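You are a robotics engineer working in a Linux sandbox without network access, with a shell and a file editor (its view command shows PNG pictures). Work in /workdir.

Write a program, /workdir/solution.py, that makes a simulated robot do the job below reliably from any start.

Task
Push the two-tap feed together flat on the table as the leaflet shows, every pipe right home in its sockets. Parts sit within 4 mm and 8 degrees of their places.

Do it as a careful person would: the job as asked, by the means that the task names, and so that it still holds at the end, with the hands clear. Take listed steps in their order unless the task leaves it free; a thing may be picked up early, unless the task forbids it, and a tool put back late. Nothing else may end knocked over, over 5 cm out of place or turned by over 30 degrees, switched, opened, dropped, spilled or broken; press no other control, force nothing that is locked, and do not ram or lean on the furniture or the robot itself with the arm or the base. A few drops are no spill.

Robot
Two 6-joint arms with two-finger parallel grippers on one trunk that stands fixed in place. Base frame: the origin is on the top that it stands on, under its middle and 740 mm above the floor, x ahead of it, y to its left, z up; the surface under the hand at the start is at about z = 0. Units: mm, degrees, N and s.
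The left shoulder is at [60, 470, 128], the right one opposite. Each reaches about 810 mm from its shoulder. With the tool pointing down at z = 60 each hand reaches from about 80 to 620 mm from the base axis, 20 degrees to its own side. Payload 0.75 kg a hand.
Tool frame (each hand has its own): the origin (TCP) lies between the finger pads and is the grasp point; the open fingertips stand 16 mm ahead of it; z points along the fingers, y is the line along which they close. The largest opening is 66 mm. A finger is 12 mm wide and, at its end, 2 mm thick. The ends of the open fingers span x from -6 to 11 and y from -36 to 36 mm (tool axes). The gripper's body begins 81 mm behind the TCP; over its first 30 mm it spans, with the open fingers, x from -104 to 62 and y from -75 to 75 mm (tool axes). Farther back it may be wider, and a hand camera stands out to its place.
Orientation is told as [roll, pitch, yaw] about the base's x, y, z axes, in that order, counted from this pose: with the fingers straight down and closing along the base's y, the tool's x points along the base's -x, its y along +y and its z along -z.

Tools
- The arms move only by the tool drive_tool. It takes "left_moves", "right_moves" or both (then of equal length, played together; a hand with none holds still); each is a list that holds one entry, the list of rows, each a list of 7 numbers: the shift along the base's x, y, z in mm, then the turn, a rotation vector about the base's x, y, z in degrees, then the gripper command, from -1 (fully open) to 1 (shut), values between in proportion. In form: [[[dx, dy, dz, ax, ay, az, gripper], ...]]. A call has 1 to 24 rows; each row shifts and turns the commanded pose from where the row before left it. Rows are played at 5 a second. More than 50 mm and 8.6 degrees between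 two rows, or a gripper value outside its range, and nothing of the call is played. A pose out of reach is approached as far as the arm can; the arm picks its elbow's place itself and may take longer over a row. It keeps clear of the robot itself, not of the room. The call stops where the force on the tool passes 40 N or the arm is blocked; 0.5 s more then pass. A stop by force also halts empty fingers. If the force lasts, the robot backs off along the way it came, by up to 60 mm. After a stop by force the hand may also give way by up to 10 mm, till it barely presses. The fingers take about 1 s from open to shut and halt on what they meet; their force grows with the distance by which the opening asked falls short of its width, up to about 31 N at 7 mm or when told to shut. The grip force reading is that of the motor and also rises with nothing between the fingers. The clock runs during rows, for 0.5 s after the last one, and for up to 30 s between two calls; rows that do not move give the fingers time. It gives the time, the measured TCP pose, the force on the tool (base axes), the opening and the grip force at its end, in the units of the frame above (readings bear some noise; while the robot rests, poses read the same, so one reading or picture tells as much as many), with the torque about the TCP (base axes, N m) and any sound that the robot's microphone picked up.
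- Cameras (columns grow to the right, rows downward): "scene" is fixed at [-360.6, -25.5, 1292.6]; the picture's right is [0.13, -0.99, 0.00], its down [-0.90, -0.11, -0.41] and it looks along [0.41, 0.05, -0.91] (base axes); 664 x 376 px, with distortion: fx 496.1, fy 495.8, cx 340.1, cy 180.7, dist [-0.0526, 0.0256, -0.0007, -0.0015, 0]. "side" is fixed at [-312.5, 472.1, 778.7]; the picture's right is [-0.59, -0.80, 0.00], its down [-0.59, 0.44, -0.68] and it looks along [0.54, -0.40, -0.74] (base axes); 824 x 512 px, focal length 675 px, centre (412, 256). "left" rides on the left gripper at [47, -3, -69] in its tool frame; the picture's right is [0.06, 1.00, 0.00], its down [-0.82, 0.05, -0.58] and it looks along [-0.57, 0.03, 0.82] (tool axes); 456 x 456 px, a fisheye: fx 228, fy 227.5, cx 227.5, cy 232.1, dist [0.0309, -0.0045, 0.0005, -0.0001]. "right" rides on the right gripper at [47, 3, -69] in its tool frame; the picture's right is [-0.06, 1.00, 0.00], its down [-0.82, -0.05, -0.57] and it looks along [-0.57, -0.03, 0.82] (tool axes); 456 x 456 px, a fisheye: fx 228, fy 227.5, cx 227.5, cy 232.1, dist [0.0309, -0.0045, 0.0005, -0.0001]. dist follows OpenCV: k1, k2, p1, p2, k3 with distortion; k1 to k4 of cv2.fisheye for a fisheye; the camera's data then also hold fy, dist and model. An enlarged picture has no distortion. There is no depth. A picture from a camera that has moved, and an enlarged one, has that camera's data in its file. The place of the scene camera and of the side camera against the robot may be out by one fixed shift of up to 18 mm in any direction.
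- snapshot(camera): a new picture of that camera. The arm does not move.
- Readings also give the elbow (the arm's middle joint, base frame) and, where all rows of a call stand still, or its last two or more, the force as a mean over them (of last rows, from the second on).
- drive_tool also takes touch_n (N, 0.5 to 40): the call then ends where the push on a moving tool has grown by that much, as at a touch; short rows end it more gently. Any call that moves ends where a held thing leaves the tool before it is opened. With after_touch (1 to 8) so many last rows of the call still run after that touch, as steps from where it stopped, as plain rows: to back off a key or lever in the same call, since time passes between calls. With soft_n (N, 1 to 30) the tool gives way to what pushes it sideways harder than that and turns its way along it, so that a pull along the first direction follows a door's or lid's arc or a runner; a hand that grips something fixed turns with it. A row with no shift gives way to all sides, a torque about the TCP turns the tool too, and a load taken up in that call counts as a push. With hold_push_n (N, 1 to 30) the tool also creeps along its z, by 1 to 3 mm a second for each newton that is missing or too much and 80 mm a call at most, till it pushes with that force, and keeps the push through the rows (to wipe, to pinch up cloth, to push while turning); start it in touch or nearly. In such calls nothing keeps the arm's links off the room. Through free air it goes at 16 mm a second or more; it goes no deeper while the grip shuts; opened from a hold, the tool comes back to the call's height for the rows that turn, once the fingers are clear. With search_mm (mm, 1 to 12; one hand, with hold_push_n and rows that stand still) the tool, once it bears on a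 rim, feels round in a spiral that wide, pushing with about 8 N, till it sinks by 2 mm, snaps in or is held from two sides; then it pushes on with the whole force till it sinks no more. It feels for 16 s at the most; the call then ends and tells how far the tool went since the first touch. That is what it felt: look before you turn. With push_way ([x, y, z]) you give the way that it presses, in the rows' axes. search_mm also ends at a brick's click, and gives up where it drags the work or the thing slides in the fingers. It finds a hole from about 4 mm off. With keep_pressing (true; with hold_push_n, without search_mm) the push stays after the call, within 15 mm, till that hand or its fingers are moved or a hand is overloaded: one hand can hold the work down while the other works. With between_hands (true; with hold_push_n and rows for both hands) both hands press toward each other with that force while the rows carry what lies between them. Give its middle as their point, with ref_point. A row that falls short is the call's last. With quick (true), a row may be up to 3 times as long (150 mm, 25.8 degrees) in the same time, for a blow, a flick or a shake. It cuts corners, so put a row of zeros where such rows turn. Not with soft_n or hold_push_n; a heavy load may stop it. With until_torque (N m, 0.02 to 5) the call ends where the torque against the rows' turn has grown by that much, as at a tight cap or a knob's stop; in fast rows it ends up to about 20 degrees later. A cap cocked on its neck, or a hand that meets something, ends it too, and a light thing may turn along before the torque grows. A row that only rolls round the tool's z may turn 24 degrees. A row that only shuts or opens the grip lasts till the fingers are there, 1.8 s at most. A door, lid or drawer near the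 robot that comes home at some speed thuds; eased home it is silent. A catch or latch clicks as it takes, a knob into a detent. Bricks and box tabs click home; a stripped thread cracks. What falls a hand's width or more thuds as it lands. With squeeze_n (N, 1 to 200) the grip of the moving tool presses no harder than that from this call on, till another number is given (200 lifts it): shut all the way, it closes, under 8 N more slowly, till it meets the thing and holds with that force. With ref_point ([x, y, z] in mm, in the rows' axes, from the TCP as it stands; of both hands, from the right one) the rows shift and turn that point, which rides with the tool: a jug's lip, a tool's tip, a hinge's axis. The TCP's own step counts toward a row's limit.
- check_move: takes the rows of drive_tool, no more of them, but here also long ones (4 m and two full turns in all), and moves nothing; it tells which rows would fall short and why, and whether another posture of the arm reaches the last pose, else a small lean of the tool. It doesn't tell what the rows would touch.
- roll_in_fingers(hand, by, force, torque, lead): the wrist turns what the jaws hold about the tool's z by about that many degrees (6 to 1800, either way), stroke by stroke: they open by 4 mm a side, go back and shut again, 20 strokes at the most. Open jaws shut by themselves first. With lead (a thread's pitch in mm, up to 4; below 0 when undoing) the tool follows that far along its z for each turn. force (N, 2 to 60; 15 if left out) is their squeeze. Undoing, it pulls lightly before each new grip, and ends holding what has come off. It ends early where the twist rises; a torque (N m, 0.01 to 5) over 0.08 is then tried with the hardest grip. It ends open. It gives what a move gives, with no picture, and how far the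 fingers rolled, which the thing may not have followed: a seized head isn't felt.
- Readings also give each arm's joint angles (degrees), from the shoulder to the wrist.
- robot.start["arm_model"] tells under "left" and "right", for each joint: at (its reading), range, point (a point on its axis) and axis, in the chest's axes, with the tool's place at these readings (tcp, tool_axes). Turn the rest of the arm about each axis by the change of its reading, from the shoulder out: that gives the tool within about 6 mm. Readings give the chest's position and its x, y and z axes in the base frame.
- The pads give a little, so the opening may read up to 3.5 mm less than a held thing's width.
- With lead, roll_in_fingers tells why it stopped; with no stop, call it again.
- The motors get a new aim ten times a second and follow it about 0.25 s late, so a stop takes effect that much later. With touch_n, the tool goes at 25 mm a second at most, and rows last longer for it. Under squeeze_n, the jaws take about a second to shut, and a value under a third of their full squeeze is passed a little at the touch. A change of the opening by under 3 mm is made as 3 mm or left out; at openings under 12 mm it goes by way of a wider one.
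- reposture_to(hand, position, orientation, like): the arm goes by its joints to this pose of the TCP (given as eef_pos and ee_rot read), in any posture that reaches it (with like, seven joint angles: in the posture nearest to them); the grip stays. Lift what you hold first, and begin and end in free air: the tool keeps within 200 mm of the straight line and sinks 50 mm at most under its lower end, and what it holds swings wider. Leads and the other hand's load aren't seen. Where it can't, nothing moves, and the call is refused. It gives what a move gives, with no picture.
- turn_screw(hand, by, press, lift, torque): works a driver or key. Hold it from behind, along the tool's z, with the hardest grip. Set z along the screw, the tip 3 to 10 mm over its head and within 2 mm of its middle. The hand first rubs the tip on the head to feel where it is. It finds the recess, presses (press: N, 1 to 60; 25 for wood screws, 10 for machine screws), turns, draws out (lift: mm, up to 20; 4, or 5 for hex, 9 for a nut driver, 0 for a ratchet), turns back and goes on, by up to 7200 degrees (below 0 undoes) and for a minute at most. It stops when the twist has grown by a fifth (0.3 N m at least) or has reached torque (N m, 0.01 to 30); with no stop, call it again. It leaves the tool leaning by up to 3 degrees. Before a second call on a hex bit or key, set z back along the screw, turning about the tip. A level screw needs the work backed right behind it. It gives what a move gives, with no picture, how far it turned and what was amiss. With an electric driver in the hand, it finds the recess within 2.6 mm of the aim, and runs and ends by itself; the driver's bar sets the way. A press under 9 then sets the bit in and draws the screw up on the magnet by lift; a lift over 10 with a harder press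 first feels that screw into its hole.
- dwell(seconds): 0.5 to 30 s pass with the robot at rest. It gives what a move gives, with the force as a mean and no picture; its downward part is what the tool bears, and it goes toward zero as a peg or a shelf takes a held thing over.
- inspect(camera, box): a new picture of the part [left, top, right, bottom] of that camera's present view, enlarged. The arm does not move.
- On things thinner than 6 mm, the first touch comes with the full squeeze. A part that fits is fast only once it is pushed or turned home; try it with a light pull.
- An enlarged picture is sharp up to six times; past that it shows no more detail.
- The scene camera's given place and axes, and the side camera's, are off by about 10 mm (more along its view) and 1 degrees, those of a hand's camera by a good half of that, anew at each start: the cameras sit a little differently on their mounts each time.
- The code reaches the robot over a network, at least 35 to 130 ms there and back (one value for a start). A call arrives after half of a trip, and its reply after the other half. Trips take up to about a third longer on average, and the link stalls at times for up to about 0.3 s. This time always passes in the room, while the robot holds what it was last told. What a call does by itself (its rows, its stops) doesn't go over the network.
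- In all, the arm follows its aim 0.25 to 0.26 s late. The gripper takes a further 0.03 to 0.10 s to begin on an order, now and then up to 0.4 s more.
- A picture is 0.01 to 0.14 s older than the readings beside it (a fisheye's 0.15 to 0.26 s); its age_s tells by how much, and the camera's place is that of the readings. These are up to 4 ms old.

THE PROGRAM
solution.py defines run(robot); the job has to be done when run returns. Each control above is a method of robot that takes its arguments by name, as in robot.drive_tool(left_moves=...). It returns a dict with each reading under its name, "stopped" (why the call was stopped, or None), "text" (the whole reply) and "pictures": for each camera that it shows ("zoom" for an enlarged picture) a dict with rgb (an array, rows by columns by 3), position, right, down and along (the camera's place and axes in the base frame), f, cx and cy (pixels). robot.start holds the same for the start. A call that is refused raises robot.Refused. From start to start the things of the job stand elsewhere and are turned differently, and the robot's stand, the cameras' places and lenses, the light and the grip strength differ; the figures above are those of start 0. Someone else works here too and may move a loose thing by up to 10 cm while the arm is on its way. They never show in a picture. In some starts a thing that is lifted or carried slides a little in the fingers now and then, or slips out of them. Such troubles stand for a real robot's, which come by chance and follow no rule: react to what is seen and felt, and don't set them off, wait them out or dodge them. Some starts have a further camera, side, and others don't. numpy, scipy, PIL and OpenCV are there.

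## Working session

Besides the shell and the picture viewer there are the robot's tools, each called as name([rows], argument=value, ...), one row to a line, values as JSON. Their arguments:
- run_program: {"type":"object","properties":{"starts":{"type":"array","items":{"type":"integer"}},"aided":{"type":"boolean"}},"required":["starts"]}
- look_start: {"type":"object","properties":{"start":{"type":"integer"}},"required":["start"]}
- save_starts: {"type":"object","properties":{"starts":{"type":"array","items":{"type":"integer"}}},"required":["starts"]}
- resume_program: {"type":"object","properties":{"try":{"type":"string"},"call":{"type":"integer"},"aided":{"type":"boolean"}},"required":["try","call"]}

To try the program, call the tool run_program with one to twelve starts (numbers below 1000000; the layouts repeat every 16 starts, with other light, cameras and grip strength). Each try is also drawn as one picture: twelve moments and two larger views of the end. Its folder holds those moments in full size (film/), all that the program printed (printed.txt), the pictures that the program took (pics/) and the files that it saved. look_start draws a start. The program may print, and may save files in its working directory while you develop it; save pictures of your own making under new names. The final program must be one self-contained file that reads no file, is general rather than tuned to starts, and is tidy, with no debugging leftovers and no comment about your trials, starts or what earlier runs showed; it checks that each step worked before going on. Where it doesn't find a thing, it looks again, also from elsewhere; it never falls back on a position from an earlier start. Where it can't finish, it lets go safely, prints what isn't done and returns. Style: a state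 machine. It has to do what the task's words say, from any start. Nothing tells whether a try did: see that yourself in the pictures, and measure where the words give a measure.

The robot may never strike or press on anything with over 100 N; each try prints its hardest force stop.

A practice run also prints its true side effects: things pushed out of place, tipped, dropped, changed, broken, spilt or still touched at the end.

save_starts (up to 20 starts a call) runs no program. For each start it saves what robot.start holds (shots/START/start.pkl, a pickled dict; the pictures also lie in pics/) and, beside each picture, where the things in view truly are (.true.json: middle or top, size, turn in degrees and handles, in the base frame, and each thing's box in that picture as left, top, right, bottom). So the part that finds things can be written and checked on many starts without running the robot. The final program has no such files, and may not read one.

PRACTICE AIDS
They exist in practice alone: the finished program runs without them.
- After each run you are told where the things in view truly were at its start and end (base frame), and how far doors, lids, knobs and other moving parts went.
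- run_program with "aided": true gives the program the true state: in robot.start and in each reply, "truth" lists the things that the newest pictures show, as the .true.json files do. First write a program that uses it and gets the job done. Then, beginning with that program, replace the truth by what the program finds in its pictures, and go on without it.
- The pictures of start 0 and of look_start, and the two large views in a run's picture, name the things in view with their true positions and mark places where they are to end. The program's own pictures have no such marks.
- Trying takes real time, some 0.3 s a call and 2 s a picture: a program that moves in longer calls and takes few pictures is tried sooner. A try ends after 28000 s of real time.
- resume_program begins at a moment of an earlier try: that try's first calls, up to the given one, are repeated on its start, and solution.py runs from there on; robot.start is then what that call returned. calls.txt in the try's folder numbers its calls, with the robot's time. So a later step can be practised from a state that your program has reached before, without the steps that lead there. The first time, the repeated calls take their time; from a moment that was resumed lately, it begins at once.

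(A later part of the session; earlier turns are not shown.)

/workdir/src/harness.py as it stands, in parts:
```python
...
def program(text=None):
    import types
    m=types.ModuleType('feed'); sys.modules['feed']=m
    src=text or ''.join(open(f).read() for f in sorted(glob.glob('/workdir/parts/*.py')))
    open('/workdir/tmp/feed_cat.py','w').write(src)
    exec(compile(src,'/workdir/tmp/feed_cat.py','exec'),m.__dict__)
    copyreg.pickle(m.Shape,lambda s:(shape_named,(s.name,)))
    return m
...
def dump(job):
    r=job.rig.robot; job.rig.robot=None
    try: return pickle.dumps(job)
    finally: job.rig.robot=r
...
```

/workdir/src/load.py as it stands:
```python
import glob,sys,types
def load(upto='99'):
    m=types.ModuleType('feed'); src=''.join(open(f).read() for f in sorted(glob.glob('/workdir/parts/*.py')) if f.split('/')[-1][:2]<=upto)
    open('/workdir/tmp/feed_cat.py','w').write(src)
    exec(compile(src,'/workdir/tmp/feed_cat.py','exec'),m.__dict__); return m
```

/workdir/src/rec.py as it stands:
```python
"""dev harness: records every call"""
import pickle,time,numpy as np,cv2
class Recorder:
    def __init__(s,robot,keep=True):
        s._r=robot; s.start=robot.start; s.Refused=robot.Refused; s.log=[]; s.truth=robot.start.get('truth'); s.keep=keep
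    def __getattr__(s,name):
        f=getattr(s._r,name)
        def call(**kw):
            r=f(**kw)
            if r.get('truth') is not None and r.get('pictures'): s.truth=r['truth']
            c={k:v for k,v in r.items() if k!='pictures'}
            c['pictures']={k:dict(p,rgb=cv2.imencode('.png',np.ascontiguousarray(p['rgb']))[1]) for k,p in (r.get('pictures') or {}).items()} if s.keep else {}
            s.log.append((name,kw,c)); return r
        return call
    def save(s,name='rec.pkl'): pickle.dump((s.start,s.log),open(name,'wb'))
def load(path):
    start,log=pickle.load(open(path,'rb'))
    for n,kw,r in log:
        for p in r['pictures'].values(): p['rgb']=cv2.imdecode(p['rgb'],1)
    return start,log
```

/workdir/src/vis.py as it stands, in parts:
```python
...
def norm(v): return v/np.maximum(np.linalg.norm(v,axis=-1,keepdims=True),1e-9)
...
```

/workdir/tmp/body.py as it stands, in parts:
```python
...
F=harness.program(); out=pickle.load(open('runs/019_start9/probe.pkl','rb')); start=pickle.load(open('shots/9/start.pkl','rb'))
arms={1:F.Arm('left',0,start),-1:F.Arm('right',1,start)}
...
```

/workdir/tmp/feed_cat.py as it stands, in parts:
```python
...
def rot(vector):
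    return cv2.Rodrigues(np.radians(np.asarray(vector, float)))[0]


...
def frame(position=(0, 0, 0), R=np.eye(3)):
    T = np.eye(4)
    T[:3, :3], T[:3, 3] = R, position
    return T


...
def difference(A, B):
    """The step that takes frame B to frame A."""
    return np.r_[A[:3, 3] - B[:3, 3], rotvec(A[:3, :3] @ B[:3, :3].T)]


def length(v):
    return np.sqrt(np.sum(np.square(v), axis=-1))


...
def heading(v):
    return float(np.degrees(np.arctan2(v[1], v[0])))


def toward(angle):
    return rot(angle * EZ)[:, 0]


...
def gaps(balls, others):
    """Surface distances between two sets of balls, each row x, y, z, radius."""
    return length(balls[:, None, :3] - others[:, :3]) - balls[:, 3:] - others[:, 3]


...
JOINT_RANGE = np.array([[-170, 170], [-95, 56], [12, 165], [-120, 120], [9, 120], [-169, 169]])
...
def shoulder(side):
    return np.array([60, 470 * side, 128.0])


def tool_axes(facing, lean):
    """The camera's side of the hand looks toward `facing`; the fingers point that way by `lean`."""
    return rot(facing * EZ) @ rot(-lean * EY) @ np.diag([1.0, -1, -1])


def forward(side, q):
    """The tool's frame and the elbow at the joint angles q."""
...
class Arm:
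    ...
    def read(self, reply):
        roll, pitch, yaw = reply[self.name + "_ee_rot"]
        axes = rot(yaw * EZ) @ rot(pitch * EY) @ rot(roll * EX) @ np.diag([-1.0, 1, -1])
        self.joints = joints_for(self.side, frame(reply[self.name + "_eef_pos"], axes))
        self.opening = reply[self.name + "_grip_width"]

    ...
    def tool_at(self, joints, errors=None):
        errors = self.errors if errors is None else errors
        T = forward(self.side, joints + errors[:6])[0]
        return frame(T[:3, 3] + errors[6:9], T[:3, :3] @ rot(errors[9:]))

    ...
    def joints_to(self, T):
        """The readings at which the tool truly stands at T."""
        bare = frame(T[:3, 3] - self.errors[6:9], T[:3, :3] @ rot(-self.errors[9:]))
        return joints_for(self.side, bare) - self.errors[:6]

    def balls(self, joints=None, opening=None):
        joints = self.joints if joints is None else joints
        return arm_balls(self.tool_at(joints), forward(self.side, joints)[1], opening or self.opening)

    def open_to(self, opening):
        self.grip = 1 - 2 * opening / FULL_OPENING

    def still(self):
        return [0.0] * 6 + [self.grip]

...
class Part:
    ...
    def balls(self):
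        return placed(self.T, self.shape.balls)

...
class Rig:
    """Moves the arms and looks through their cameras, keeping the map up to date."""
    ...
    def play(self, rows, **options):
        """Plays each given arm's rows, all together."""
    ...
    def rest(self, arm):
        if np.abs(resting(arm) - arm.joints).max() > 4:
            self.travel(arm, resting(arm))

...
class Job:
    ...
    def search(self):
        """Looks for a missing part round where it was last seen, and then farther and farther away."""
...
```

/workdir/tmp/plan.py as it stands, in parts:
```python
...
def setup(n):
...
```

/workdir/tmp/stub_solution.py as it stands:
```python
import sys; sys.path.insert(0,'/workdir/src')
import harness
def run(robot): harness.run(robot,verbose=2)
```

View /workdir/tmp/v.png

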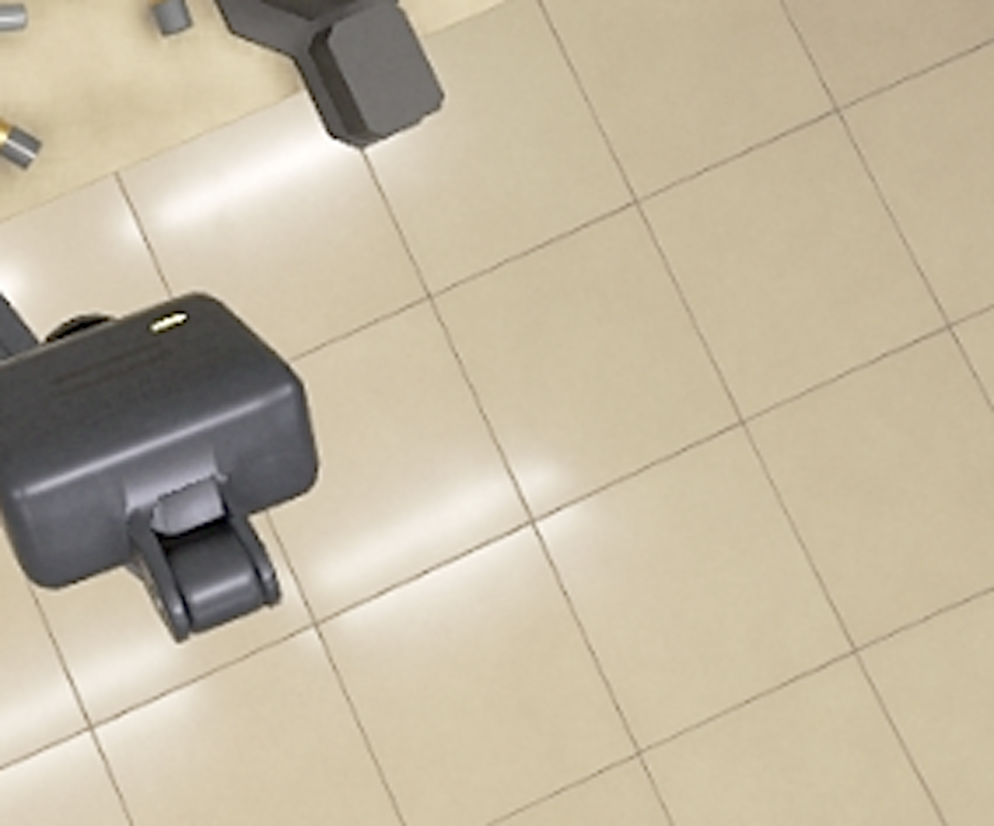

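```bash
cd /workdir && python - <<'P'
import cv2,glob
a=cv2.imread('shots/9/pics/000_scene.png'); 
a=cv2.resize(a[20:220,330:560],None,fx=4,fy=4,interpolation=cv2.INTER_CUBIC)
cv2.imwrite('tmp/v.png',(255*(a/255.)**.8).astype('uint8'))
P
cat tmp/body.py; cat tmp/plan.py | head -30
```

```text
import sys,pickle,re; sys.path.insert(0,'src'); import harness,numpy as np
np.set_printoptions(precision=0,suppress=True,linewidth=200)
F=harness.program(); out=pickle.load(open('runs/019_start9/probe.pkl','rb')); start=pickle.load(open('shots/9/start.pkl','rb'))
arms={1:F.Arm('left',0,start),-1:F.Arm('right',1,start)}
ok,bad=[],[]
import collections; why=collections.Counter()
for side,path,text in out:
    m=re.search(r'\(row (\d+): ([^;]*);',text)
    why[m.group(2) if m else text[:30]]+=1
    if not m: ok+=[(side,path[-1])]
    elif 'body' in m.group(2):
        k=int(m.group(1)); ok+=[(side,path[k-1])]; 
        if k>=9: bad+=[(side,path[k])]
if __name__=='__main__':
    print(why,len(ok),len(bad))
    def near(side,q):
        g=F.gaps(arms[side].balls(q,52),F.FIXED_BALLS); i,j=np.unravel_index(g.argmin(),g.shape); return g.min(),i,j
    o=np.array([near(*x) for x in ok]); b=np.array([near(*x) for x in bad])
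    nm=len(F.MAST_BALLS)
    for name,sel in(('mast',lambda a:a[:,2]<nm),('base',lambda a:a[:,2]>=nm)):
        print(name,'ok',np.percentile(o[sel(o),0],[0,5,25,50]),'bad',sel(b).sum(),np.percentile(b[sel(b),0],[0,25,50,75,95,100]) if sel(b).any() else '')
    for (g,i,j),(s,q) in sorted(zip(map(tuple,b),bad),key=lambda e:-e[0][0])[:14]: print(s,'%.0f'%g,i,j-nm,q,arms[s].tool_at(q)[:3,3]-F.shoulder(s)*[1,1,0])
import sys,time,pickle,json,glob; sys.path.insert(0,'src')
import load; from dv import *
F=load.load('70')
def setup(n):
    st=pickle.load(open(f'shots/{n}/start.pkl','rb')); T=json.load(open(f'shots/{n}/pics/000_scene.true.json'))['things']
    for f in glob.glob(f'shots/{n}/pics/*.true.json'):
        for t in json.load(open(f))['things']:
            if not any(t['centre']==u['centre'] for u in T): T.append(t)
    arms=[F.Arm(h,i,st) for i,h in enumerate(('left','right'))]; M=F.Map(arms)
    for t in T:
        if 'leaflet' in t['name']:
            M.leaflet=F.Leaflet(F.flat(*t['centre'][:2],0,t['yaw']+90)@F.frame((-96.5,0,0)))
        elif t['name'] in NAMES:
            p=[p for p in M.parts if p.shape.name==NAMES[t['name']] and p.local is None][0]
            M.lay(p,F.flat(*true_origin(t),t['yaw']+(0 if t['name'] in('feed tee','feed elbow') else 90)))
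    if M.leaflet is None: M.leaflet=F.Leaflet(F.flat(*{4:(-187,-51),5:(-173,-37)}.get(n,(-200,0)),0,180)@F.frame((-96.5,0,0)))
    return M,T
if __name__=='__main__':
  for n in map(int,sys.argv[1:]):
    M,T=setup(n); P=F.Planner(M); steps=F.leaflet_steps(); t0=time.time()
    o=P.choose_origin(steps); H=[P.hands_for(s,o) for s in steps[1:]]
    print(n,len(M.known),'leaf',M.leaflet.T[:2,3],'X0',o[0,3],'hull %.0f'%P.on_table(o[:2,3]),np.array([h[0] for h in H]),[int(round(np.degrees(np.arccos(-h[1].T[2,2])))) for h in H],'%.1fs'%(time.time()-t0),[(t['name'],t['centre'][:2]) for t in T if t['name'] not in NAMES and 'leaflet' not in t['name']][:0])
```

View /workdir/tmp/v.png

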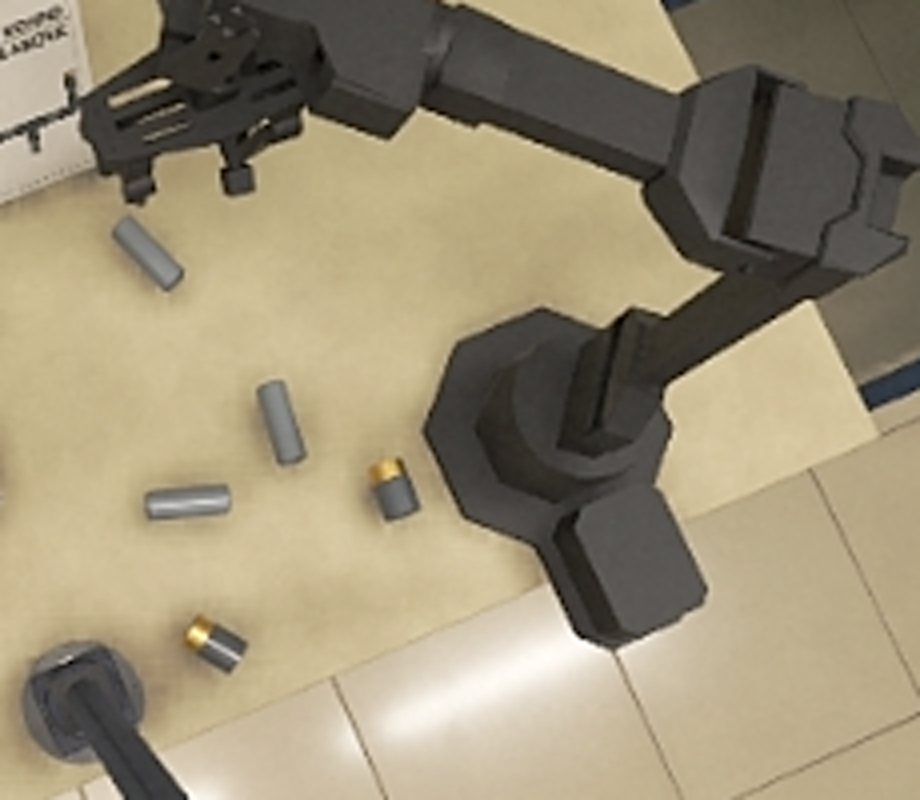

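```bash
cd /workdir && cat > tmp/body7.py <<'P'
import sys; sys.path.insert(0,'tmp')
from body import *
from scipy.spatial import ConvexHull
from scipy.optimize import minimize
def sel(L): return [(s,q) for s,q in L if F.length((arms[s].tool_at(q)[:3,3]-F.shoulder(s))[:2])<260]
ok,bad=sel(ok),sel(bad)
import pickle
B=lambda L:np.array([arms[s].balls(q,52)[:31]-np.r_[F.shoulder(s)[:2],0,0] for s,q in L])
O,Bd=B(ok),B(bad); print(O.shape,Bd.shape)
def faces(p):
    hw,zt,rb,yb,zb,rc,zc=p
    a=np.radians(np.arange(22.5,360,45)); R=hw/np.cos(np.radians(22.5))
    V=[(R*np.cos(t),R*np.sin(t),z) for t in a for z in(-30,zt)]+[(-rb,y,z) for y in(-yb,yb) for z in(-30,zb)]+[(-105,y,zb) for y in(-yb,yb)]+[(rc*np.cos(t),rc*np.sin(t),zc) for t in np.radians(np.arange(0,360,30))]
    return ConvexHull(np.array(V)).equations
def gap(X,p):
    E=faces(p); return ((X[...,:3]@E[:,:3].T+E[:,3]).max(-1)-X[...,3])
p0=[102,10,197,50,78,57,78]
for p in [p0]:
    go,gb=gap(O,p),gap(Bd,p)
    print('ok',np.percentile(go.min(1),[0,1,5,10,25,50]),'bad',np.percentile(gb.min(1),[0,10,25,50,75,90,100]))
    for i in np.argsort(-gb.min(1))[:25]:
        s,q=bad[i]; T=arms[s].tool_at(q); d=(T[:3,3]-F.shoulder(s)*[1,1,0]); k=gb[i].argmin()
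        col=F.gaps(arms[s].balls(q,52),F.COLUMN_BALLS).min(1)
        print('%.0f'%gb[i].min(),k,'r %.0f az %.0f z %.0f'%(F.length(d[:2]),-s*F.heading(d),d[2]),q,'col %.0f %d'%(col.min(),col.argmin()))
P
python tmp/body7.py
```

```text
(599, 31, 4) (251, 31, 4)
ok [-6.  0.  7. 13. 24. 34.] bad [-10.   4.  11.  21.  30.  36.  50.]
50 12 r 194 az 36 z 25 [ 67. -11. 153. -39.  52. -51.] col 39 12
47 27 r 200 az 41 z 29 [ 70. -18. 158. -45.  44. -67.] col 35 12
46 17 r 172 az 9 z 33 [  25.  -27.  158.  -20.   44. -102.] col 20 17
44 27 r 203 az 13 z 33 [ 35. -23. 158. -37.  38. -91.] col 39 27
43 27 r 247 az -9 z 37 [-23. -19. 157.  46.  26. 102.] col 47 27
42 6 r 169 az 55 z 41 [ 73. -27. 156. -19.  50.  90.] col 14 18
42 27 r 243 az 64 z 33 [ 79. -19. 157. -48.  25. -99.] col 43 27
42 12 r 192 az 26 z 21 [ 51. -18. 158. -38.  42. -70.] col 31 12
41 7 r 172 az 38 z 29 [ 38. -21. 153.   0.  48. 117.] col 29 12
41 27 r 216 az 116 z 41 [100. -25. 158.  33.  34. 109.] col 31 27
41 7 r 176 az 24 z 29 [  9. -25. 158.  20.  43. -79.] col 24 18
40 6 r 162 az 58 z 37 [  58.  -25.  154.   -0.   51. -132.] col 26 27
40 27 r 196 az 99 z 25 [ 69. -18. 159.  46.  43.  65.] col 31 17
39 27 r 253 az 13 z 45 [  16.  -23.  157.  -14.   16. -159.] col 35 27
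39 5 r 171 az 38 z 33 [  9. -19. 155.  31.  54.  57.] col 18 17
38 17 r 183 az 52 z 33 [ 19. -22. 160.  43.  47.  66.] col 17 17
38 17 r 171 az 45 z 41 [ 80. -20. 156. -36.  57. -54.] col 12 17
37 7 r 177 az 81 z 25 [106. -11. 151. -28.  55. -46.] col 34 18
37 27 r 195 az 53 z 29 [ 76. -24. 160. -38.  38. -88.] col 34 27
37 27 r 190 az 52 z 37 [ 76. -27. 160. -35.  41. -91.] col 30 27
37 17 r 184 az -1 z 21 [ 26. -19. 159. -38.  44. -69.] col 24 17
37 2 r 167 az 26 z 21 [ 26. -20. 154.  -0.  46. 130.] col 33 27
37 27 r 237 az -7 z 33 [   2.  -21.  157.  -27.   24. -131.] col 33 27
36 24 r 167 az 9 z 21 [ 23. -28. 162. -19.  38.  64.] col 24 18
36 27 r 232 az 79 z 41 [ 63. -24. 159.  44.  28. 104.] col 33 27
```

```bash
cd /workdir && cat >> tmp/body7.py <<'P'
import matplotlib; matplotlib.use('Agg'); import matplotlib.pyplot as plt
fig,ax=plt.subplots(1,3,figsize=(15,6))
for L,X,c in((ok,O,'g'),(bad,Bd,'r')):
    g=gap(X,p0)[:,:12].min(1); q=np.array([x[1] for x in L]); col=np.array([F.gaps(arms[s].balls(j,52)[:30],F.COLUMN_BALLS).min() for s,j in L])
    ax[0].scatter(q[:,2],g,c=c,s=8); ax[1].scatter(col,g,c=c,s=8); ax[2].scatter(q[:,2],col,c=c,s=8)
ax[0].set_xlabel('elbow');ax[0].set_ylabel('hull');ax[1].set_xlabel('col');ax[1].set_ylabel('hull');ax[2].set_xlabel('elbow');ax[2].set_ylabel('col')
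for a in ax: a.grid()
plt.tight_layout(); plt.savefig('tmp/v.png',dpi=80)
P
python tmp/body7.py | tail -1
```

```text
36 27 r 232 az 79 z 41 [ 63. -24. 159.  44.  28. 104.] col 33 27Traceback (most recent call last):
  File "/workdir/tmp/body7.py", line 25, in <module>
    import matplotlib; matplotlib.use('Agg'); import matplotlib.pyplot as plt
    ^^^^^^^^^^^^^^^^^
ModuleNotFoundError: No module named 'matplotlib'
```

```bash
cd /workdir && python - <<'P'
s=open('tmp/body7.py').read(); s=s[:s.index('for p in [p0]:')]
s+='''
import cv2
def plot(panels):
    im=np.full((500,500*len(panels),3),255,np.uint8)
    for k,(name,xr,yr,sets) in enumerate(panels):
        P=lambda x,y:(int(500*k+30+460*(x-xr[0])/(xr[1]-xr[0])),int(470-460*(y-yr[0])/(yr[1]-yr[0])))
        for x in range(xr[0],xr[1]+1,10): cv2.line(im,P(x,yr[0]),P(x,yr[1]),(220,220,220)); cv2.putText(im,str(x),(P(x,0)[0]-10,490),0,.35,(0,0,0))
        for y in range(yr[0],yr[1]+1,10): cv2.line(im,P(xr[0],y),P(xr[1],y),(220,220,220)); cv2.putText(im,str(y),(500*k,P(0,y)[1]),0,.35,(0,0,0))
        cv2.putText(im,name,(500*k+50,25),0,.6,(0,0,0))
        for xs,ys,c in sets:
            for x,y in zip(xs,ys):
                if xr[0]<=x<=xr[1] and yr[0]<=y<=yr[1]: cv2.circle(im,P(x,y),2,c,-1)
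    cv2.imwrite('tmp/v.png',im)
D=[]
for L,X,c in((ok,O,(0,160,0)),(bad,Bd,(0,0,255))):
    g=gap(X,p0)[:,:12].min(1); q=np.array([x[1] for x in L]); col=np.array([F.gaps(arms[s].balls(j,52)[:30],F.COLUMN_BALLS).min() for s,j in L])
    D.append((q[:,2],g,col,c))
if __name__=='__main__': plot([('hull vs elbow',(130,170),(-10,70),[(e,g,c) for e,g,_,c in D]),('hull vs col',(-10,70),(-10,70),[(k,g,c) for e,g,k,c in D]),('col vs elbow',(130,170),(-10,70),[(e,k,c) for e,g,k,c in D])])
'''
open('tmp/body7.py','w').write(s)
P
python tmp/body7.py
```

```text
(599, 31, 4) (251, 31, 4)
```

View /workdir/tmp/v.png

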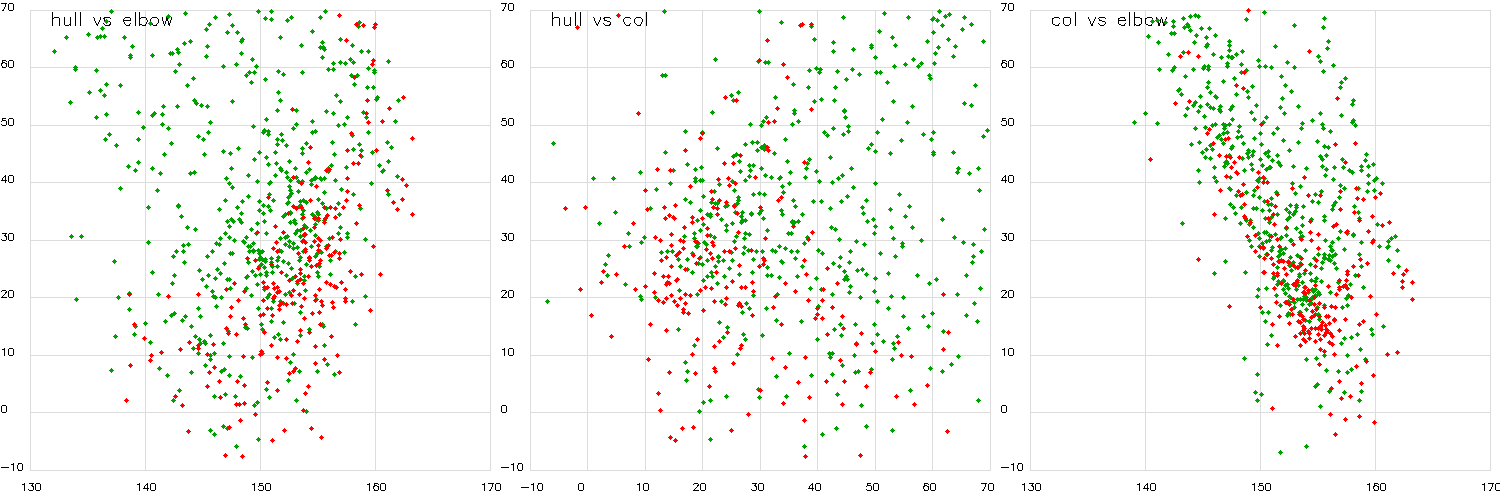

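```bash
cd /workdir && cat > solution.py <<'P'
import sys; sys.path.insert(0,'/workdir/src')
import harness,pickle,re,itertools,numpy as np
def run(robot):
    F=harness.program(); rig=F.Rig(robot); out=[]
    for arm in rig.arms: rig.rest(arm)
    arm=rig.arms[1]; c=F.shoulder(-1)*[1,1,0]
    for opening,azs,leans in((42,(40,90,120),(-25,0,25)),(5,(90,),(0,))):
      arm.open_to(opening); rig.play({arm:[arm.still()]})
      for az,roll,lean,facing,yaw in itertools.product(azs,(0,12,22,32,42),leans,(0,180),(0,30,-30,60,-60,90)):
        out_=F.toward(az); R=F.rot(az*F.EZ)@F.rot(roll*F.EY)@F.tool_axes(90+facing+yaw,lean)
        P=lambda r,z=22:F.frame(c+r*out_+z*F.EZ,R)
        qs=[arm.joints_to(P(r)) for r in range(200,109,-5)]; far=arm.joints_to(P(230,90))
        if any((np.minimum(q-F.JOINT_RANGE[:,0],F.JOINT_RANGE[:,1]-q)<0).any() for q in (far,qs[0],qs[10])): continue
        path=list(np.linspace(arm.joints,far,6))+qs
        Ts=[F.forward(arm.side,q)[0] for q in path]
        rows=[F.difference(b,a).tolist()+[arm.grip] for a,b in zip(Ts,Ts[1:])]
        try: r=robot.check_move(**{arm.name+'_moves':[rows]})
        except robot.Refused as e: r={'text':'REFUSED '+str(e)}
        out.append((opening,az,roll,lean,facing,yaw,np.array(path),r['text']))
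    pickle.dump(out,open('probe.pkl','wb'))
P
```

```text
(no output)
```

run_program(starts=[9], aided=true)

```text
start 9: the program ran to its end; ended at 46 s after 536 calls; force stops 0; side effects: none; picture: runs/023_start9/film.png
truly, at the start (base frame, mm): feed tee middle [346.0, 1.0, 16.0], turned -58.0 degrees; long pipe middle [277.0, 143.0, 13.0], turned -74.0 degrees; feed elbow middle [28.0, 268.0, 16.0], turned 7.0 degrees; short pipe middle [154.0, -254.0, 13.0], turned -98.0 degrees; brass-ended socket middle [3.0, -122.0, 16.0], turned -55.0 degrees; long pipe middle [266.0, 222.0, 13.0], turned -76.0 degrees; feed elbow middle [218.0, 7.0, 16.0], turned -154.0 degrees; short pipe middle [338.0, -209.0, 13.0], turned -71.0 degrees; brass-ended socket middle [63.0, -317.0, 16.0], turned -94.0 degrees; short pipe middle [122.0, -151.0, 13.0], turned -167.0 degrees; two-tap feed leaflet middle [530.0, -1.0, 133.0], turned -90.0 degrees; folding rule middle [538.0, 420.0, 17.0], turned -78.0 degrees
truly, at the end (base frame, mm): feed tee middle [346.0, 1.0, 16.0], turned -58.0 degrees; long pipe middle [277.0, 143.0, 13.0], turned -74.0 degrees; feed elbow middle [28.0, 268.0, 16.0], turned 7.0 degrees; short pipe middle [154.0, -254.0, 13.0], turned -98.0 degrees; brass-ended socket middle [3.0, -122.0, 16.0], turned -55.0 degrees; long pipe middle [266.0, 222.0, 13.0], turned -76.0 degrees; feed elbow middle [218.0, 7.0, 16.0], turned -154.0 degrees; short pipe middle [338.0, -209.0, 13.0], turned -71.0 degrees; brass-ended socket middle [63.0, -317.0, 16.0], turned -94.0 degrees; short pipe middle [122.0, -151.0, 13.0], turned -167.0 degrees; folding rule middle [538.0, 420.0, 17.0], turned -78.0 degrees; duct tape middle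 [538.0, -550.0, 24.0], turned -90.0 degrees
```

```bash
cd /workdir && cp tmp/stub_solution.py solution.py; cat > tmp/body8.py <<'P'
import pickle,re,collections
out=pickle.load(open('runs/023_start9/probe.pkl','rb')); D={}; why=collections.Counter()
for op,az,roll,lean,facing,yaw,path,text in out:
    m=re.search(r'\(row (\d+): ([^;]*);',text); why[m.group(2) if m else text[:30]]+=1
    D[op,az,roll,lean,facing,yaw]=(200-5*(int(m.group(1))-1-5)+0 if m else 110, m.group(2)[:12] if m else '')
if __name__=='__main__':
  print(why)
  for op,az in((42,40),(42,90),(42,120),(5,90)):
    print('opening',op,'az',az,' cols: facing 0: yaw 0 30 -30 60 -60 90 | facing 180')
    for roll in(0,12,22,32,42):
        for lean in(-25,0,25):
            row=['%3d%s'%(D[k][0]+5,' ' if 'would' in D[k][1] else '*') if k in D else '  - ' for k in[(op,az,roll,lean,f,y) for f in(0,180) for y in(0,30,-30,60,-60,90)]]
            if any('-' not in x for x in row): print('%2d %3d '%(roll,lean),*row)
P
python tmp/body8.py
```

```text
Counter({"the arm would meet the robot's body": 532})
opening 42 az 40  cols: facing 0: yaw 0 30 -30 60 -60 90 | facing 180
 0 -25  165* 180* 155*   -  130*   -  165* 155* 195* 135*   -    - 
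 0   0  165* 170* 170* 160* 155* 140* 165* 170* 170* 160* 155*   - 
 0  25  170* 155* 205* 135*   -  120* 165* 200* 155*   -  135*   - 
12 -25  150* 170* 145* 170* 130*   -  150* 145* 170* 130* 170*   - 
12   0  150* 160* 160* 145* 145* 125* 150* 155* 160* 145* 145*   - 
12  25  150* 145* 170* 135* 170* 120* 150* 165* 145* 180* 135*   - 
22 -25  145* 160* 140* 160* 130* 140* 145* 140* 160* 130* 160*   - 
22   0  145* 145* 150* 135* 135* 120* 145* 145* 145* 135* 135*   - 
22  25  145* 140* 160* 135* 160* 120* 140* 160* 145* 160* 135*   - 
32 -25  140* 150* 140* 150* 130* 130* 145* 140* 150* 130* 145*   - 
32   0  140* 140* 140* 135* 130* 120* 140* 140* 140* 130* 135*   - 
32  25  140* 140* 150* 135* 145* 120* 140* 150* 140* 150* 135*   - 
42 -25  140* 140* 140* 135* 130* 125* 140* 140* 140* 130* 135*   - 
42   0  140* 140* 140* 135* 130* 120* 140* 140* 140* 130* 135*   - 
42  25  140* 145* 140* 140* 135* 120* 140* 140* 145* 135* 140*   - 
opening 42 az 90  cols: facing 0: yaw 0 30 -30 60 -60 90 | facing 180
 0 -25  180* 195* 155*   -  135*   -  160* 140* 195* 125*   -    - 
 0   0  160* 160* 165* 145* 160* 140* 160* 160* 160* 145* 160*   - 
 0  25  170* 140* 195* 125*   -  120* 180* 195* 155*   -  135*   - 
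12 -25  150* 165* 140* 175* 130*   -  145* 130* 155* 115* 165*   - 
12   0  145* 150* 150* 135* 145* 125* 145* 150* 150* 130* 145*   - 
12  25  145* 135* 155* 120* 165* 120* 150* 165* 140* 195* 135*   - 
22 -25  145* 155* 135* 150* 130* 140* 135* 130* 145* 115* 155*   - 
22   0  140* 140* 140* 120* 135* 120* 140* 140* 140* 120* 135*   - 
22  25  135* 135* 150* 120* 155* 120* 140* 155* 135* 145* 135*   - 
32 -25  140* 145* 135* 135* 130* 130* 135* 130* 140* 120* 145*   - 
32   0  135* 135* 135* 120* 130* 120* 135* 130* 135* 115* 135*   - 
32  25  135* 135* 140* 125* 145* 120* 135* 145* 135* 135* 135*   - 
42 -25  135* 135* 135* 125* 130* 120* 135* 130* 135* 120* 135*   - 
42   0  135* 135* 135* 120* 130* 120* 135* 130* 135* 115* 130*   - 
42  25  135* 135* 135* 130* 135* 120* 135* 135* 135* 125* 135*   - 
opening 42 az 120  cols: facing 0: yaw 0 30 -30 60 -60 90 | facing 180
 0 -25  175* 205* 155*   -  130*   -  175* 155* 200* 135*   -    - 
 0   0  165* 170* 170* 155* 155* 135* 165* 170* 170* 160* 155*   - 
 0  25  180* 155* 205* 135*   -  120* 180* 205* 155*   -  135*   - 
12 -25  155* 170* 145* 170* 130*   -  150* 145* 170* 130* 175*   - 
12   0  150* 155* 155* 145* 145* 125* 150* 155* 160* 145* 145*   - 
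12  25  150* 145* 170* 135* 170* 120* 160* 205* 145* 205* 135*   - 
22 -25  145* 160* 140* 160* 130* 140* 145* 140* 160* 130* 160*   - 
22   0  145* 145* 145* 135* 135* 120* 140* 150* 150* 135* 135*   - 
22  25  145* 140* 160* 135* 155* 120* 145* 195* 140* 160* 135*   - 
32 -25  140* 150* 140* 150* 130* 130* 140* 140* 150* 130* 150*   - 
32   0  140* 140* 140* 135* 130* 120* 140* 140* 140* 130* 135*   - 
32  25  140* 140* 150* 135* 145* 120* 140* 175* 140* 150* 135*   - 
42 -25  140* 140* 140* 140* 130* 120* 140* 140* 140* 130* 135*   - 
42   0  140* 140* 140* 135* 130* 120* 140* 140* 140* 130* 135*   - 
42  25  140* 140* 140* 140* 135* 120* 140* 155* 145* 135* 140*   - 
opening 5 az 90  cols: facing 0: yaw 0 30 -30 60 -60 90 | facing 180
 0   0  140* 150* 140* 140* 150* 140* 140* 150* 145* 140* 145*   - 
12   0  130* 135* 130* 130* 135* 125* 130* 135* 130* 130* 135*   - 
22   0  120* 125* 125* 120* 125* 120* 120* 125* 125* 120* 125*   - 
32   0  120* 120* 120* 120* 120* 120* 120* 120* 120* 115* 120*   - 
42   0  115* 120* 115* 120* 115* 120* 120* 120* 115* 115* 120*   - 
```

```bash
cd /workdir && cat > tmp/body9.py <<'P'
import sys; sys.path.insert(0,'tmp')
from body import *
from scipy.optimize import minimize
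def sel(L): return [(s,q,52) for s,q in L if F.length((arms[s].tool_at(q)[:3,3]-F.shoulder(s))[:2])<260]
ok,bad=sel(ok),sel(bad); n0=(len(ok),len(bad))
for op,az,roll,lean,facing,yaw,path,text in pickle.load(open('runs/023_start9/probe.pkl','rb')):
    k=int(re.search(r'\(row (\d+): ([^;]*);',text).group(1))
    if k>6: ok.append((-1,path[k-1],op)); bad.append((-1,path[k],op))
B=lambda L:np.array([arms[s].balls(q,op)[:31]-np.r_[F.shoulder(s)[:2],0,0] for s,q,op in L])
O,Bd=B(ok),B(bad)
def model(p):
    R1,z1,r1,z2,r2,z3,r3,xb,yb,zb,rb=p
    ring=[(*R1*F.toward(a)[:2],z1,r1) for a in range(15,360,30)]
    return np.array(ring+[(0,0,z2,r2),(0,0,z3,r3)]+[(x,y,zb,rb) for x in(-xb,-162) for y in(-yb,yb)])
def gap(X,M): return (np.linalg.norm(X[:,:,None,:3]-M[:,:3],axis=-1)-X[:,:,3:]-M[:,3]).min((1,2))
def loss(p):
    M=model(p); return np.logaddexp(0,-gap(O,M)/2).mean()+np.logaddexp(0,gap(Bd,M)/2).mean()
def rep(M):
    go,gb=gap(O,M),gap(Bd,M); P=[0,2,10,50,90,98,100]
    print(' 019 ok',np.percentile(go[:n0[0]],P),'bad',np.percentile(gb[:n0[1]],P)); print(' 023 ok',np.percentile(go[n0[0]:],P),'bad',np.percentile(gb[n0[1]:],P))
    return go,gb
if __name__=='__main__':
    rep((F.FIXED_BALLS-[60,-470,0,0]))
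    for p0 in([70,0,40,60,85,130,80,105,38,40,45],[50,-20,70,40,100,130,85,105,38,40,45]):
        r=minimize(loss,p0,method='Powell',options=dict(maxfev=1500,xtol=.02)); print(r.fun,r.x); go,gb=rep(model(r.x))
P
OMP_NUM_THREADS=1 python tmp/body9.py
```

```text
 019 ok [-17. -12.  -7.   5.  31.  48.  59.] bad [-22. -18. -14.  -6.   3.   7.  13.]
 023 ok [-24. -20. -12.  -7.   2.   8.  16.] bad [-29. -24. -17. -11.  -2.   4.  12.]
1.8417523879894864 [  2. -19.  47.  40. 112. 206.  87.  90.  33.  50.  46.]
 019 ok [-26. -13.  -4.   9.  39.  59.  70.] bad [-31. -18. -12.  -2.   6.  10.  14.]
 023 ok [-27. -20. -10.   1.   9.  14.  17.] bad [-30. -24. -14.  -4.   5.   9.  13.]
1.8473559345533541 [ 47. -21.  71.  40. 112.  78.  85.  89.  34.  51.  44.]
 019 ok [-26. -13.  -4.   9.  39.  58.  67.] bad [-31. -18. -12.  -2.   6.  11.  14.]
 023 ok [-27. -20.  -9.   1.   9.  14.  17.] bad [-30. -24. -14.  -4.   5.   9.  13.]
```

```bash
cd /workdir && cat > tmp/body10.py <<'P'
import sys; sys.path.insert(0,'tmp')
from body9 import *
import body8
out=pickle.load(open('runs/023_start9/probe.pkl','rb'))
rear=[(x,y,50,45) for x in(-95,-162) for y in(-35,35)]
for name,M in(('old',F.FIXED_BALLS-[60,-470,0,0]),('ball',np.array([(0,0,40,110),(0,0,125,74)]+rear)),('ball2',np.array([(0,0,55,112),(0,0,125,74)]+rear))):
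    print(name); E={}
    for op,az,roll,lean,facing,yaw,path,text in out:
        g=gap(B([(-1,q,op) for q in path[6:]]),M); k=np.argmax(g<2) if (g<2).any() else len(g)
        E[op,az,roll,lean,facing,yaw]=200-5*k+5-(body8.D[op,az,roll,lean,facing,yaw][0]+5)
    for roll in(0,12,22,32):
        print(roll,' | '.join(' '.join('%3d'%np.mean([E[k] for k in E if k[0]==42 and k[2]==roll and abs(k[3])==lean and abs(k[5])==yaw and k[1]==az] or [99]) for az in(40,90,120)) for lean in(0,25) for yaw in(0,30,60,90)))
P
OMP_NUM_THREADS=1 python tmp/body10.py
```

```text
old
0  10  10   5 |   0   6  -2 |   6  12   8 |   5   5  10 |   7   5   5 |  -1   1  -2 |  11  17  13 |  15  15  15
12  15  15  10 |   1  10   3 |   5  13   7 |  15  15  15 |  15  17  15 |   6  11   4 |  11  13  10 |  15  15  15
22  15  15  12 |   8  12   5 |   8  20  12 |  15  15  15 |  16  18  16 |   7  12   7 |   5  14  13 |  15  12  12
32  17  15  10 |  13  16  10 |   8  17  10 |  15  15  15 |  16  16  15 |  10  13   8 |   6  13   8 |  17  17  17
ball
0   5  10   5 |  -5   3  -5 |  10  15  11 |  25  25  30 |   3  -2  -2 |  -6  -2  -5 |  -1   2   1 |   0   0   0
12   0   5   0 | -11  -2  -8 |  -2   3  -2 |  20  20  20 |   0   2   2 |  -4   4  -3 |   7  10   5 |   5   5   5
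22   0   5   2 |  -6   0  -7 |  -2   5  -2 |   5   5   5 |   1   6   5 |  -5   2  -2 |   3  11   7 |  17  17  17
32   5  10   5 |   0   6   0 |   0   7   0 |   5   5   5 |   1   6   6 |  -3   3  -1 |   1   7   0 |  15  15  15
ball2
0  15  20  15 |   5  13   5 |  20  25  21 |  35  35  40 |  13   7   3 |   1   5   0 |   1   5   2 |  10  10  10
12  10  15  10 |  -6   2  -3 |   7  13   7 |  30  30  30 |  10  12   8 |   1  10   1 |   8  11   6 |   0   0   0
22   0   5   2 |  -3   2  -5 |   0   7   0 |  15  15  15 |   1   6   5 |  -1   6   0 |   8  16  10 |  22  22  22
32   0   5   0 |  -2   3  -2 |  -2   5  -2 |   0   0   0 |   1   6   6 |  -3   3  -1 |   6  12   5 |  20  20  20
```

```bash
cd /workdir && cat > tmp/near.py <<'P'
import sys; sys.path.insert(0,'tmp')
from plan import *
R=[];R2=[]
for n in range(16):
    M,T=setup(n)
    for p in M.known:
        b=p.balls; s=np.sign(p.T[1,3]); c=b[:,:3].mean(0)
        R.append(((F.length(b[:,:2]-F.shoulder(s)[:2])-b[:,3]).min(),F.length(c[:2]-F.shoulder(s)[:2]),(np.abs(b[:,1])+b[:,3]).max(),n,p.shape.name,c[:2].round(),round(F.heading(p.T[:3,0]))))
        R2.append(((F.length(b[:,:2])-b[:,3]).min(),F.length(c[:2]),0,n,p.shape.name,c[:2].round(),round(F.heading(p.T[:3,0]))))
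for r in sorted(R,key=lambda r:r[1])[:12]+sorted(R2,key=lambda r:r[1])[:6]+sorted(R,key=lambda r:-r[2])[:6]: print('%.0f %.0f %.0f'%r[:3],*r[3:])
P
python tmp/near.py
```

```text
125 153 346 8 short pipe [ 12. 325.] -167
137 153 334 9 socket [  64. -317.] -4
133 157 341 3 elbow [102. 318.] -152
144 157 354 1 long pipe [   4. -323.] -158
130 161 342 1 short pipe [113. 318.] 161
129 166 355 7 elbow [116. 313.] 56
120 167 356 1 elbow [ 131. -319.] -133
154 167 321 8 long pipe [  46. -304.] -175
128 167 350 3 short pipe [ 139. -323.] 25
129 168 354 10 long pipe [167. 341.] 0
139 169 332 2 socket [  92. -304.] 27
136 172 367 15 socket [ 178. -346.] 12
65 97 0 7 short pipe [ 91. -34.] -67
73 110 0 2 short pipe [  42. -102.] -30
91 114 0 15 elbow [85. 76.] 2
88 116 0 8 socket [  9. 116.] 141
73 117 0 1 elbow [ 67. -96.] 175
84 119 0 7 elbow [ 23. 117.] -36
127 172 410 12 short pipe [ 213. -392.] 8
196 257 402 7 long pipe [295. 365.] -29
182 230 385 14 elbow [245. 334.] 127
166 211 382 11 short pipe [ 241. -361.] 13
303 325 373 0 elbow [355. 332.] -63
135 178 372 6 short pipe [ 189. -347.] 21
```

```bash
cd /workdir && cat src/judge.py; grep -h "^TRUE" runs/0{16,17,18,20,22}*/log.txt | cut -c1-230; grep -h "^END" runs/0{16,17,18,20,22}*/log.txt | cut -c1-230; python - <<'P'
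import json
for t in json.load(open('/workdir/shots/0/pics/000_scene.true.json'))['things'][:5]: print(t)
P
```

```text
"""measures a finished feed from true centres"""
import numpy as np,itertools
IDEAL={'feed tee':[(0,15.5)],'long pipe':[(-68,0),(68,0)],'feed elbow':[(-120.5,-15.5),(120.5,-15.5)],'short pipe':[(-136,-53),(136,-53),(0,53)],'brass-ended socket':[(-136,-88.5),(136,-88.5)]}
def judge(things):
    g={n:[t for t in things if t['name']==n] for n in IDEAL}
    if any(len(g[n])!=len(IDEAL[n]) for n in g): return 'incomplete truth '+str({n:len(v) for n,v in g.items()})
    tee=g['feed tee'][0]; a=np.radians(tee['yaw']); R=np.array([[np.cos(a),-np.sin(a)],[np.sin(a),np.cos(a)]])
    P,Q,N=[],[],[]
    for n in IDEAL:
        loc=[(np.array(t['centre'][:2])-tee['centre'][:2])@R+(0,15.5) for t in g[n]]
        best=min(itertools.permutations(loc),key=lambda p:np.abs(np.array(p)-IDEAL[n]).sum())
        P+=best; Q+=IDEAL[n]; N+=[n.split()[-1][:2] if 'pipe' not in n else n[0]+'p']*len(best)
    P,Q=np.array(P),np.array(Q,float); e=P-Q
    p,q=P-P.mean(0),Q-Q.mean(0); th=np.arctan2((q[:,0]*p[:,1]-q[:,1]*p[:,0]).sum(),(p*q).sum())
    f=p-q@np.array([[np.cos(th),np.sin(th)],[-np.sin(th),np.cos(th)]])
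    z=max(t['centre'][2] for v in g.values() for t in v),min(t['centre'][2] for v in g.values() for t in v)
    return 'TRUE tee-frame max %.1f best-fit max %.1f z %s | '%(np.hypot(*e.T).max(),np.hypot(*f.T).max(),z)+' '.join('%s(%.1f,%.1f)'%(n,*x) for n,x in zip(N[1:],e[1:]))
TRUE tee-frame max 288.5 best-fit max 213.0 z (26.0, 13.0) | lp(-55.4,254.3) lp(-147.6,87.8) el(33.9,46.0) el(-159.1,103.7) sp(49.3,2.4) sp(-196.5,54.4) sp(31.7,286.8) so(9.4,29.0) so(-164.9,69.5)
TRUE tee-frame max 12.7 best-fit max 10.2 z (16.0, 16.0) | lp(0.0,0.5) lp(1.0,0.5) el(0.5,1.0) el(0.5,1.0) sp(0.0,-1.5) sp(1.0,0.5) sp(0.0,1.5) so(-2.0,-12.5) so(1.0,-4.5)
TRUE tee-frame max 2.6 best-fit max 2.1 z (16.0, 16.0) | lp(0.1,0.0) lp(0.3,0.9) el(-0.3,0.3) el(0.1,0.6) sp(0.2,-0.5) sp(-0.4,0.3) sp(0.1,2.5) so(-0.6,0.0) so(-1.2,0.8)
TRUE tee-frame max 456.0 best-fit max 390.3 z (16.0, 13.0) | lp(0.0,-0.5) lp(253.0,-163.5) el(220.5,-92.0) el(205.5,-21.0) sp(-73.0,-93.5) sp(-456.0,-1.5) sp(-114.0,19.5) so(-104.0,41.0) so(-384.0,160.0)
TRUE tee-frame max 1.5 best-fit max 1.7 z (16.0, 16.0) | lp(-0.3,0.7) lp(-0.3,-0.7) el(-0.1,0.1) el(-0.0,-1.1) sp(0.8,-0.2) sp(-0.2,-0.9) sp(-0.3,1.5) so(1.2,0.3) so(0.2,-0.4)
TRUE tee-frame max 293.9 best-fit max 246.4 z (16.0, 13.0) | lp(-1.5,1.1) lp(0.6,-0.1) el(-1.5,0.7) el(0.6,0.2) sp(-1.8,1.7) sp(0.5,-1.8) sp(238.8,-171.2) so(-2.4,-0.9) so(182.0,-6.0)
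TRUE tee-frame max 1.9 best-fit max 1.3 z (16.0, 16.0) | lp(0.1,0.0) lp(0.3,-0.1) el(-1.3,0.3) el(0.1,0.6) sp(-1.7,0.6) sp(-0.4,-0.7) sp(0.0,1.6) so(-1.6,1.1) so(-1.3,-0.2)
TRUE tee-frame max 3.9 best-fit max 1.8 z (16.0, 16.0) | lp(-0.9,2.0) lp(0.3,0.7) el(-2.0,2.9) el(-0.0,1.5) sp(-2.1,3.2) sp(-0.7,0.5) sp(0.2,1.8) so(-1.8,3.5) so(-1.5,1.6)
TRUE tee-frame max 3.6 best-fit max 1.3 z (16.0, 16.0) | lp(-0.6,0.4) lp(-0.1,-0.5) el(-1.5,1.5) el(0.2,-0.6) sp(-2.3,2.3) sp(-0.6,-1.6) sp(0.4,1.6) so(-2.4,2.7) so(-0.7,-2.2)
TRUE tee-frame max 3.3 best-fit max 1.3 z (16.0, 16.0) | lp(0.1,1.0) lp(0.3,-0.1) el(-0.2,1.3) el(0.0,-0.4) sp(-1.7,1.6) sp(-0.4,-0.7) sp(1.0,1.5) so(-2.5,2.1) so(-2.3,-0.1)
TRUE tee-frame max 303.7 best-fit max 254.3 z (16.0, 13.0) | lp(-1.5,0.1) lp(0.6,-0.1) el(-3.5,-0.3) el(1.7,-0.8) sp(-3.7,-0.4) sp(1.5,-1.7) sp(251.8,-169.8) so(-3.4,-0.9) so(193.9,-2.6)
END 970s calls 695 setbacks 1 nudges 0 known 10 tee [206.1 -89.5] -89.2  le -6.6(6.6,12.2,-6.3) re -85.0(-85.0,-16.6,-8.2) ls -11.3(-0.8,23.9,-4.6) rs 5.2(-96.3,-21.0,-5.8)
END 1435s calls 1009 setbacks 3 nudges 10 known 10 tee [212.9 -12.4] -90.6  le -0.7(0.7,1.4,-0.6) re -0.4(-0.4,0.4,0.4) ls 0.2(-1.2,1.2,-1.2) rs 4.1(0.5,-3.7,0.4) bp 0.8(-0.1,0.8,0.1)
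END 1217s calls 798 setbacks 16 nudges 3 known 10 tee [171.4   0.1] -87.1  le -0.1(0.1,-0.1,-0.3) re 0.3(0.3,0.1,-0.4) ls 1.4(-1.1,-1.5,-1.2) rs 0.5(-0.8,-0.4,-0.9) bp 1.8(0.2,1.8,-0.1)
END 255s calls 261 setbacks 31 nudges 0 known 10 tee [169.1  -1.9] -89.9  llp 0.2(-0.2,-0.0,0.0)
END 1612s calls 935 setbacks 1 nudges 10 known 10 tee [174.  -13.1] -89.2  le -0.2(0.2,-0.4,0.6) re 0.5(0.5,-0.2,0.0) ls 1.7(1.5,-2.1,0.8) rs 0.6(1.1,-0.8,0.3) bp 1.7(0.0,1.7,0.1)
END 880s calls 636 setbacks 31 nudges 0 known 10 tee [167.6  -4.9] -92.0  le 2.2(-2.2,0.1,-0.1) re 0.3(0.3,0.1,0.1) rsp 1.5(0.4,-1.4,0.1) ls 1.7(-2.4,-1.5,-0.1)
END 300s calls 815 setbacks 15 nudges 2 known 10 tee [169.    2.6] -87.2  le 1.2(-1.2,0.9,-0.6) re 0.4(0.4,0.7,-0.2) ls 0.4(-2.3,0.5,-0.7) rs 0.8(-0.5,-0.0,-0.7) bp 1.4(0.2,1.4,-0.1)
END 1566s calls 852 setbacks 4 nudges 0 known 10 tee [217.8 -15. ] -96.9  le 1.1(-1.1,1.7,-0.6) re 0.4(0.4,1.3,0.3) ls -0.3(-1.6,1.9,-0.3) rs -0.6(-0.2,2.0,-0.6) bp 1.4(0.2,1.4,-0.4)
END 1342s calls 783 setbacks 0 nudges 4 known 10 tee [234.7  -7.9] -85.3  le 1.5(-1.5,1.0,-0.6) re 0.0(0.0,0.1,0.1) ls -0.5(-2.2,1.6,-0.7) rs -0.2(-0.1,0.3,-0.2) bp 1.5(0.1,1.5,0.0)
END 1261s calls 746 setbacks 0 nudges 4 known 10 tee [148.4  -1.4] -87.9  le 0.6(-0.6,0.4,-0.6) re 0.6(0.6,-0.0,-0.5) ls -0.2(-2.3,0.7,-1.4) rs -0.4(-1.1,0.4,-1.5) bp 1.7(0.1,1.7,-0.1)
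END 894s calls 552 setbacks 31 nudges 0 known 10 tee [164.1   7. ] -91.8  le 3.6(-3.6,0.1,-0.1) re 1.4(1.4,-1.1,-0.8) rsp 0.4(0.4,-1.5,-1.0) ls 0.1(-4.2,0.0,-0.1)
{'name': 'feed tee', 'centre': [64.0, 223.0, 16.0], 'size': [92.0, 63.0, 32.0], 'yaw': -48.0, 'tilt': 0, 'foot_top_z': [0.0, 32.0], 'box': [250, 215, 285, 246]}
{'name': 'long pipe', 'centre': [350.0, 149.0, 13.0], 'size': [26.0, 26.0, 100.0], 'yaw': -107.0, 'tilt': 90, 'foot_top_z': [0.0, 26.0], 'box': [297, 124, 319, 156]}
{'name': 'feed elbow', 'centre': [363.0, 329.0, 16.0], 'size': [63.0, 63.0, 32.0], 'yaw': -63.0, 'tilt': 0, 'foot_top_z': [0.0, 32.0], 'box': [236, 119, 262, 139]}
{'name': 'short pipe', 'centre': [262.0, -229.0, 13.0], 'size': [26.0, 26.0, 70.0], 'yaw': -74.0, 'tilt': 90, 'foot_top_z': [0.0, 26.0], 'box': [427, 169, 442, 194]}
{'name': 'brass-ended socket', 'centre': [248.0, -142.0, 16.0], 'size': [32.0, 32.0, 48.0], 'yaw': -98.0, 'tilt': 90, 'foot_top_z': [0.0, 32.0], 'box': [397, 171, 410, 192]}grep: runs/016*/log.txt: No such file or directory
grep: runs/016*/log.txt: No such file or directory
```

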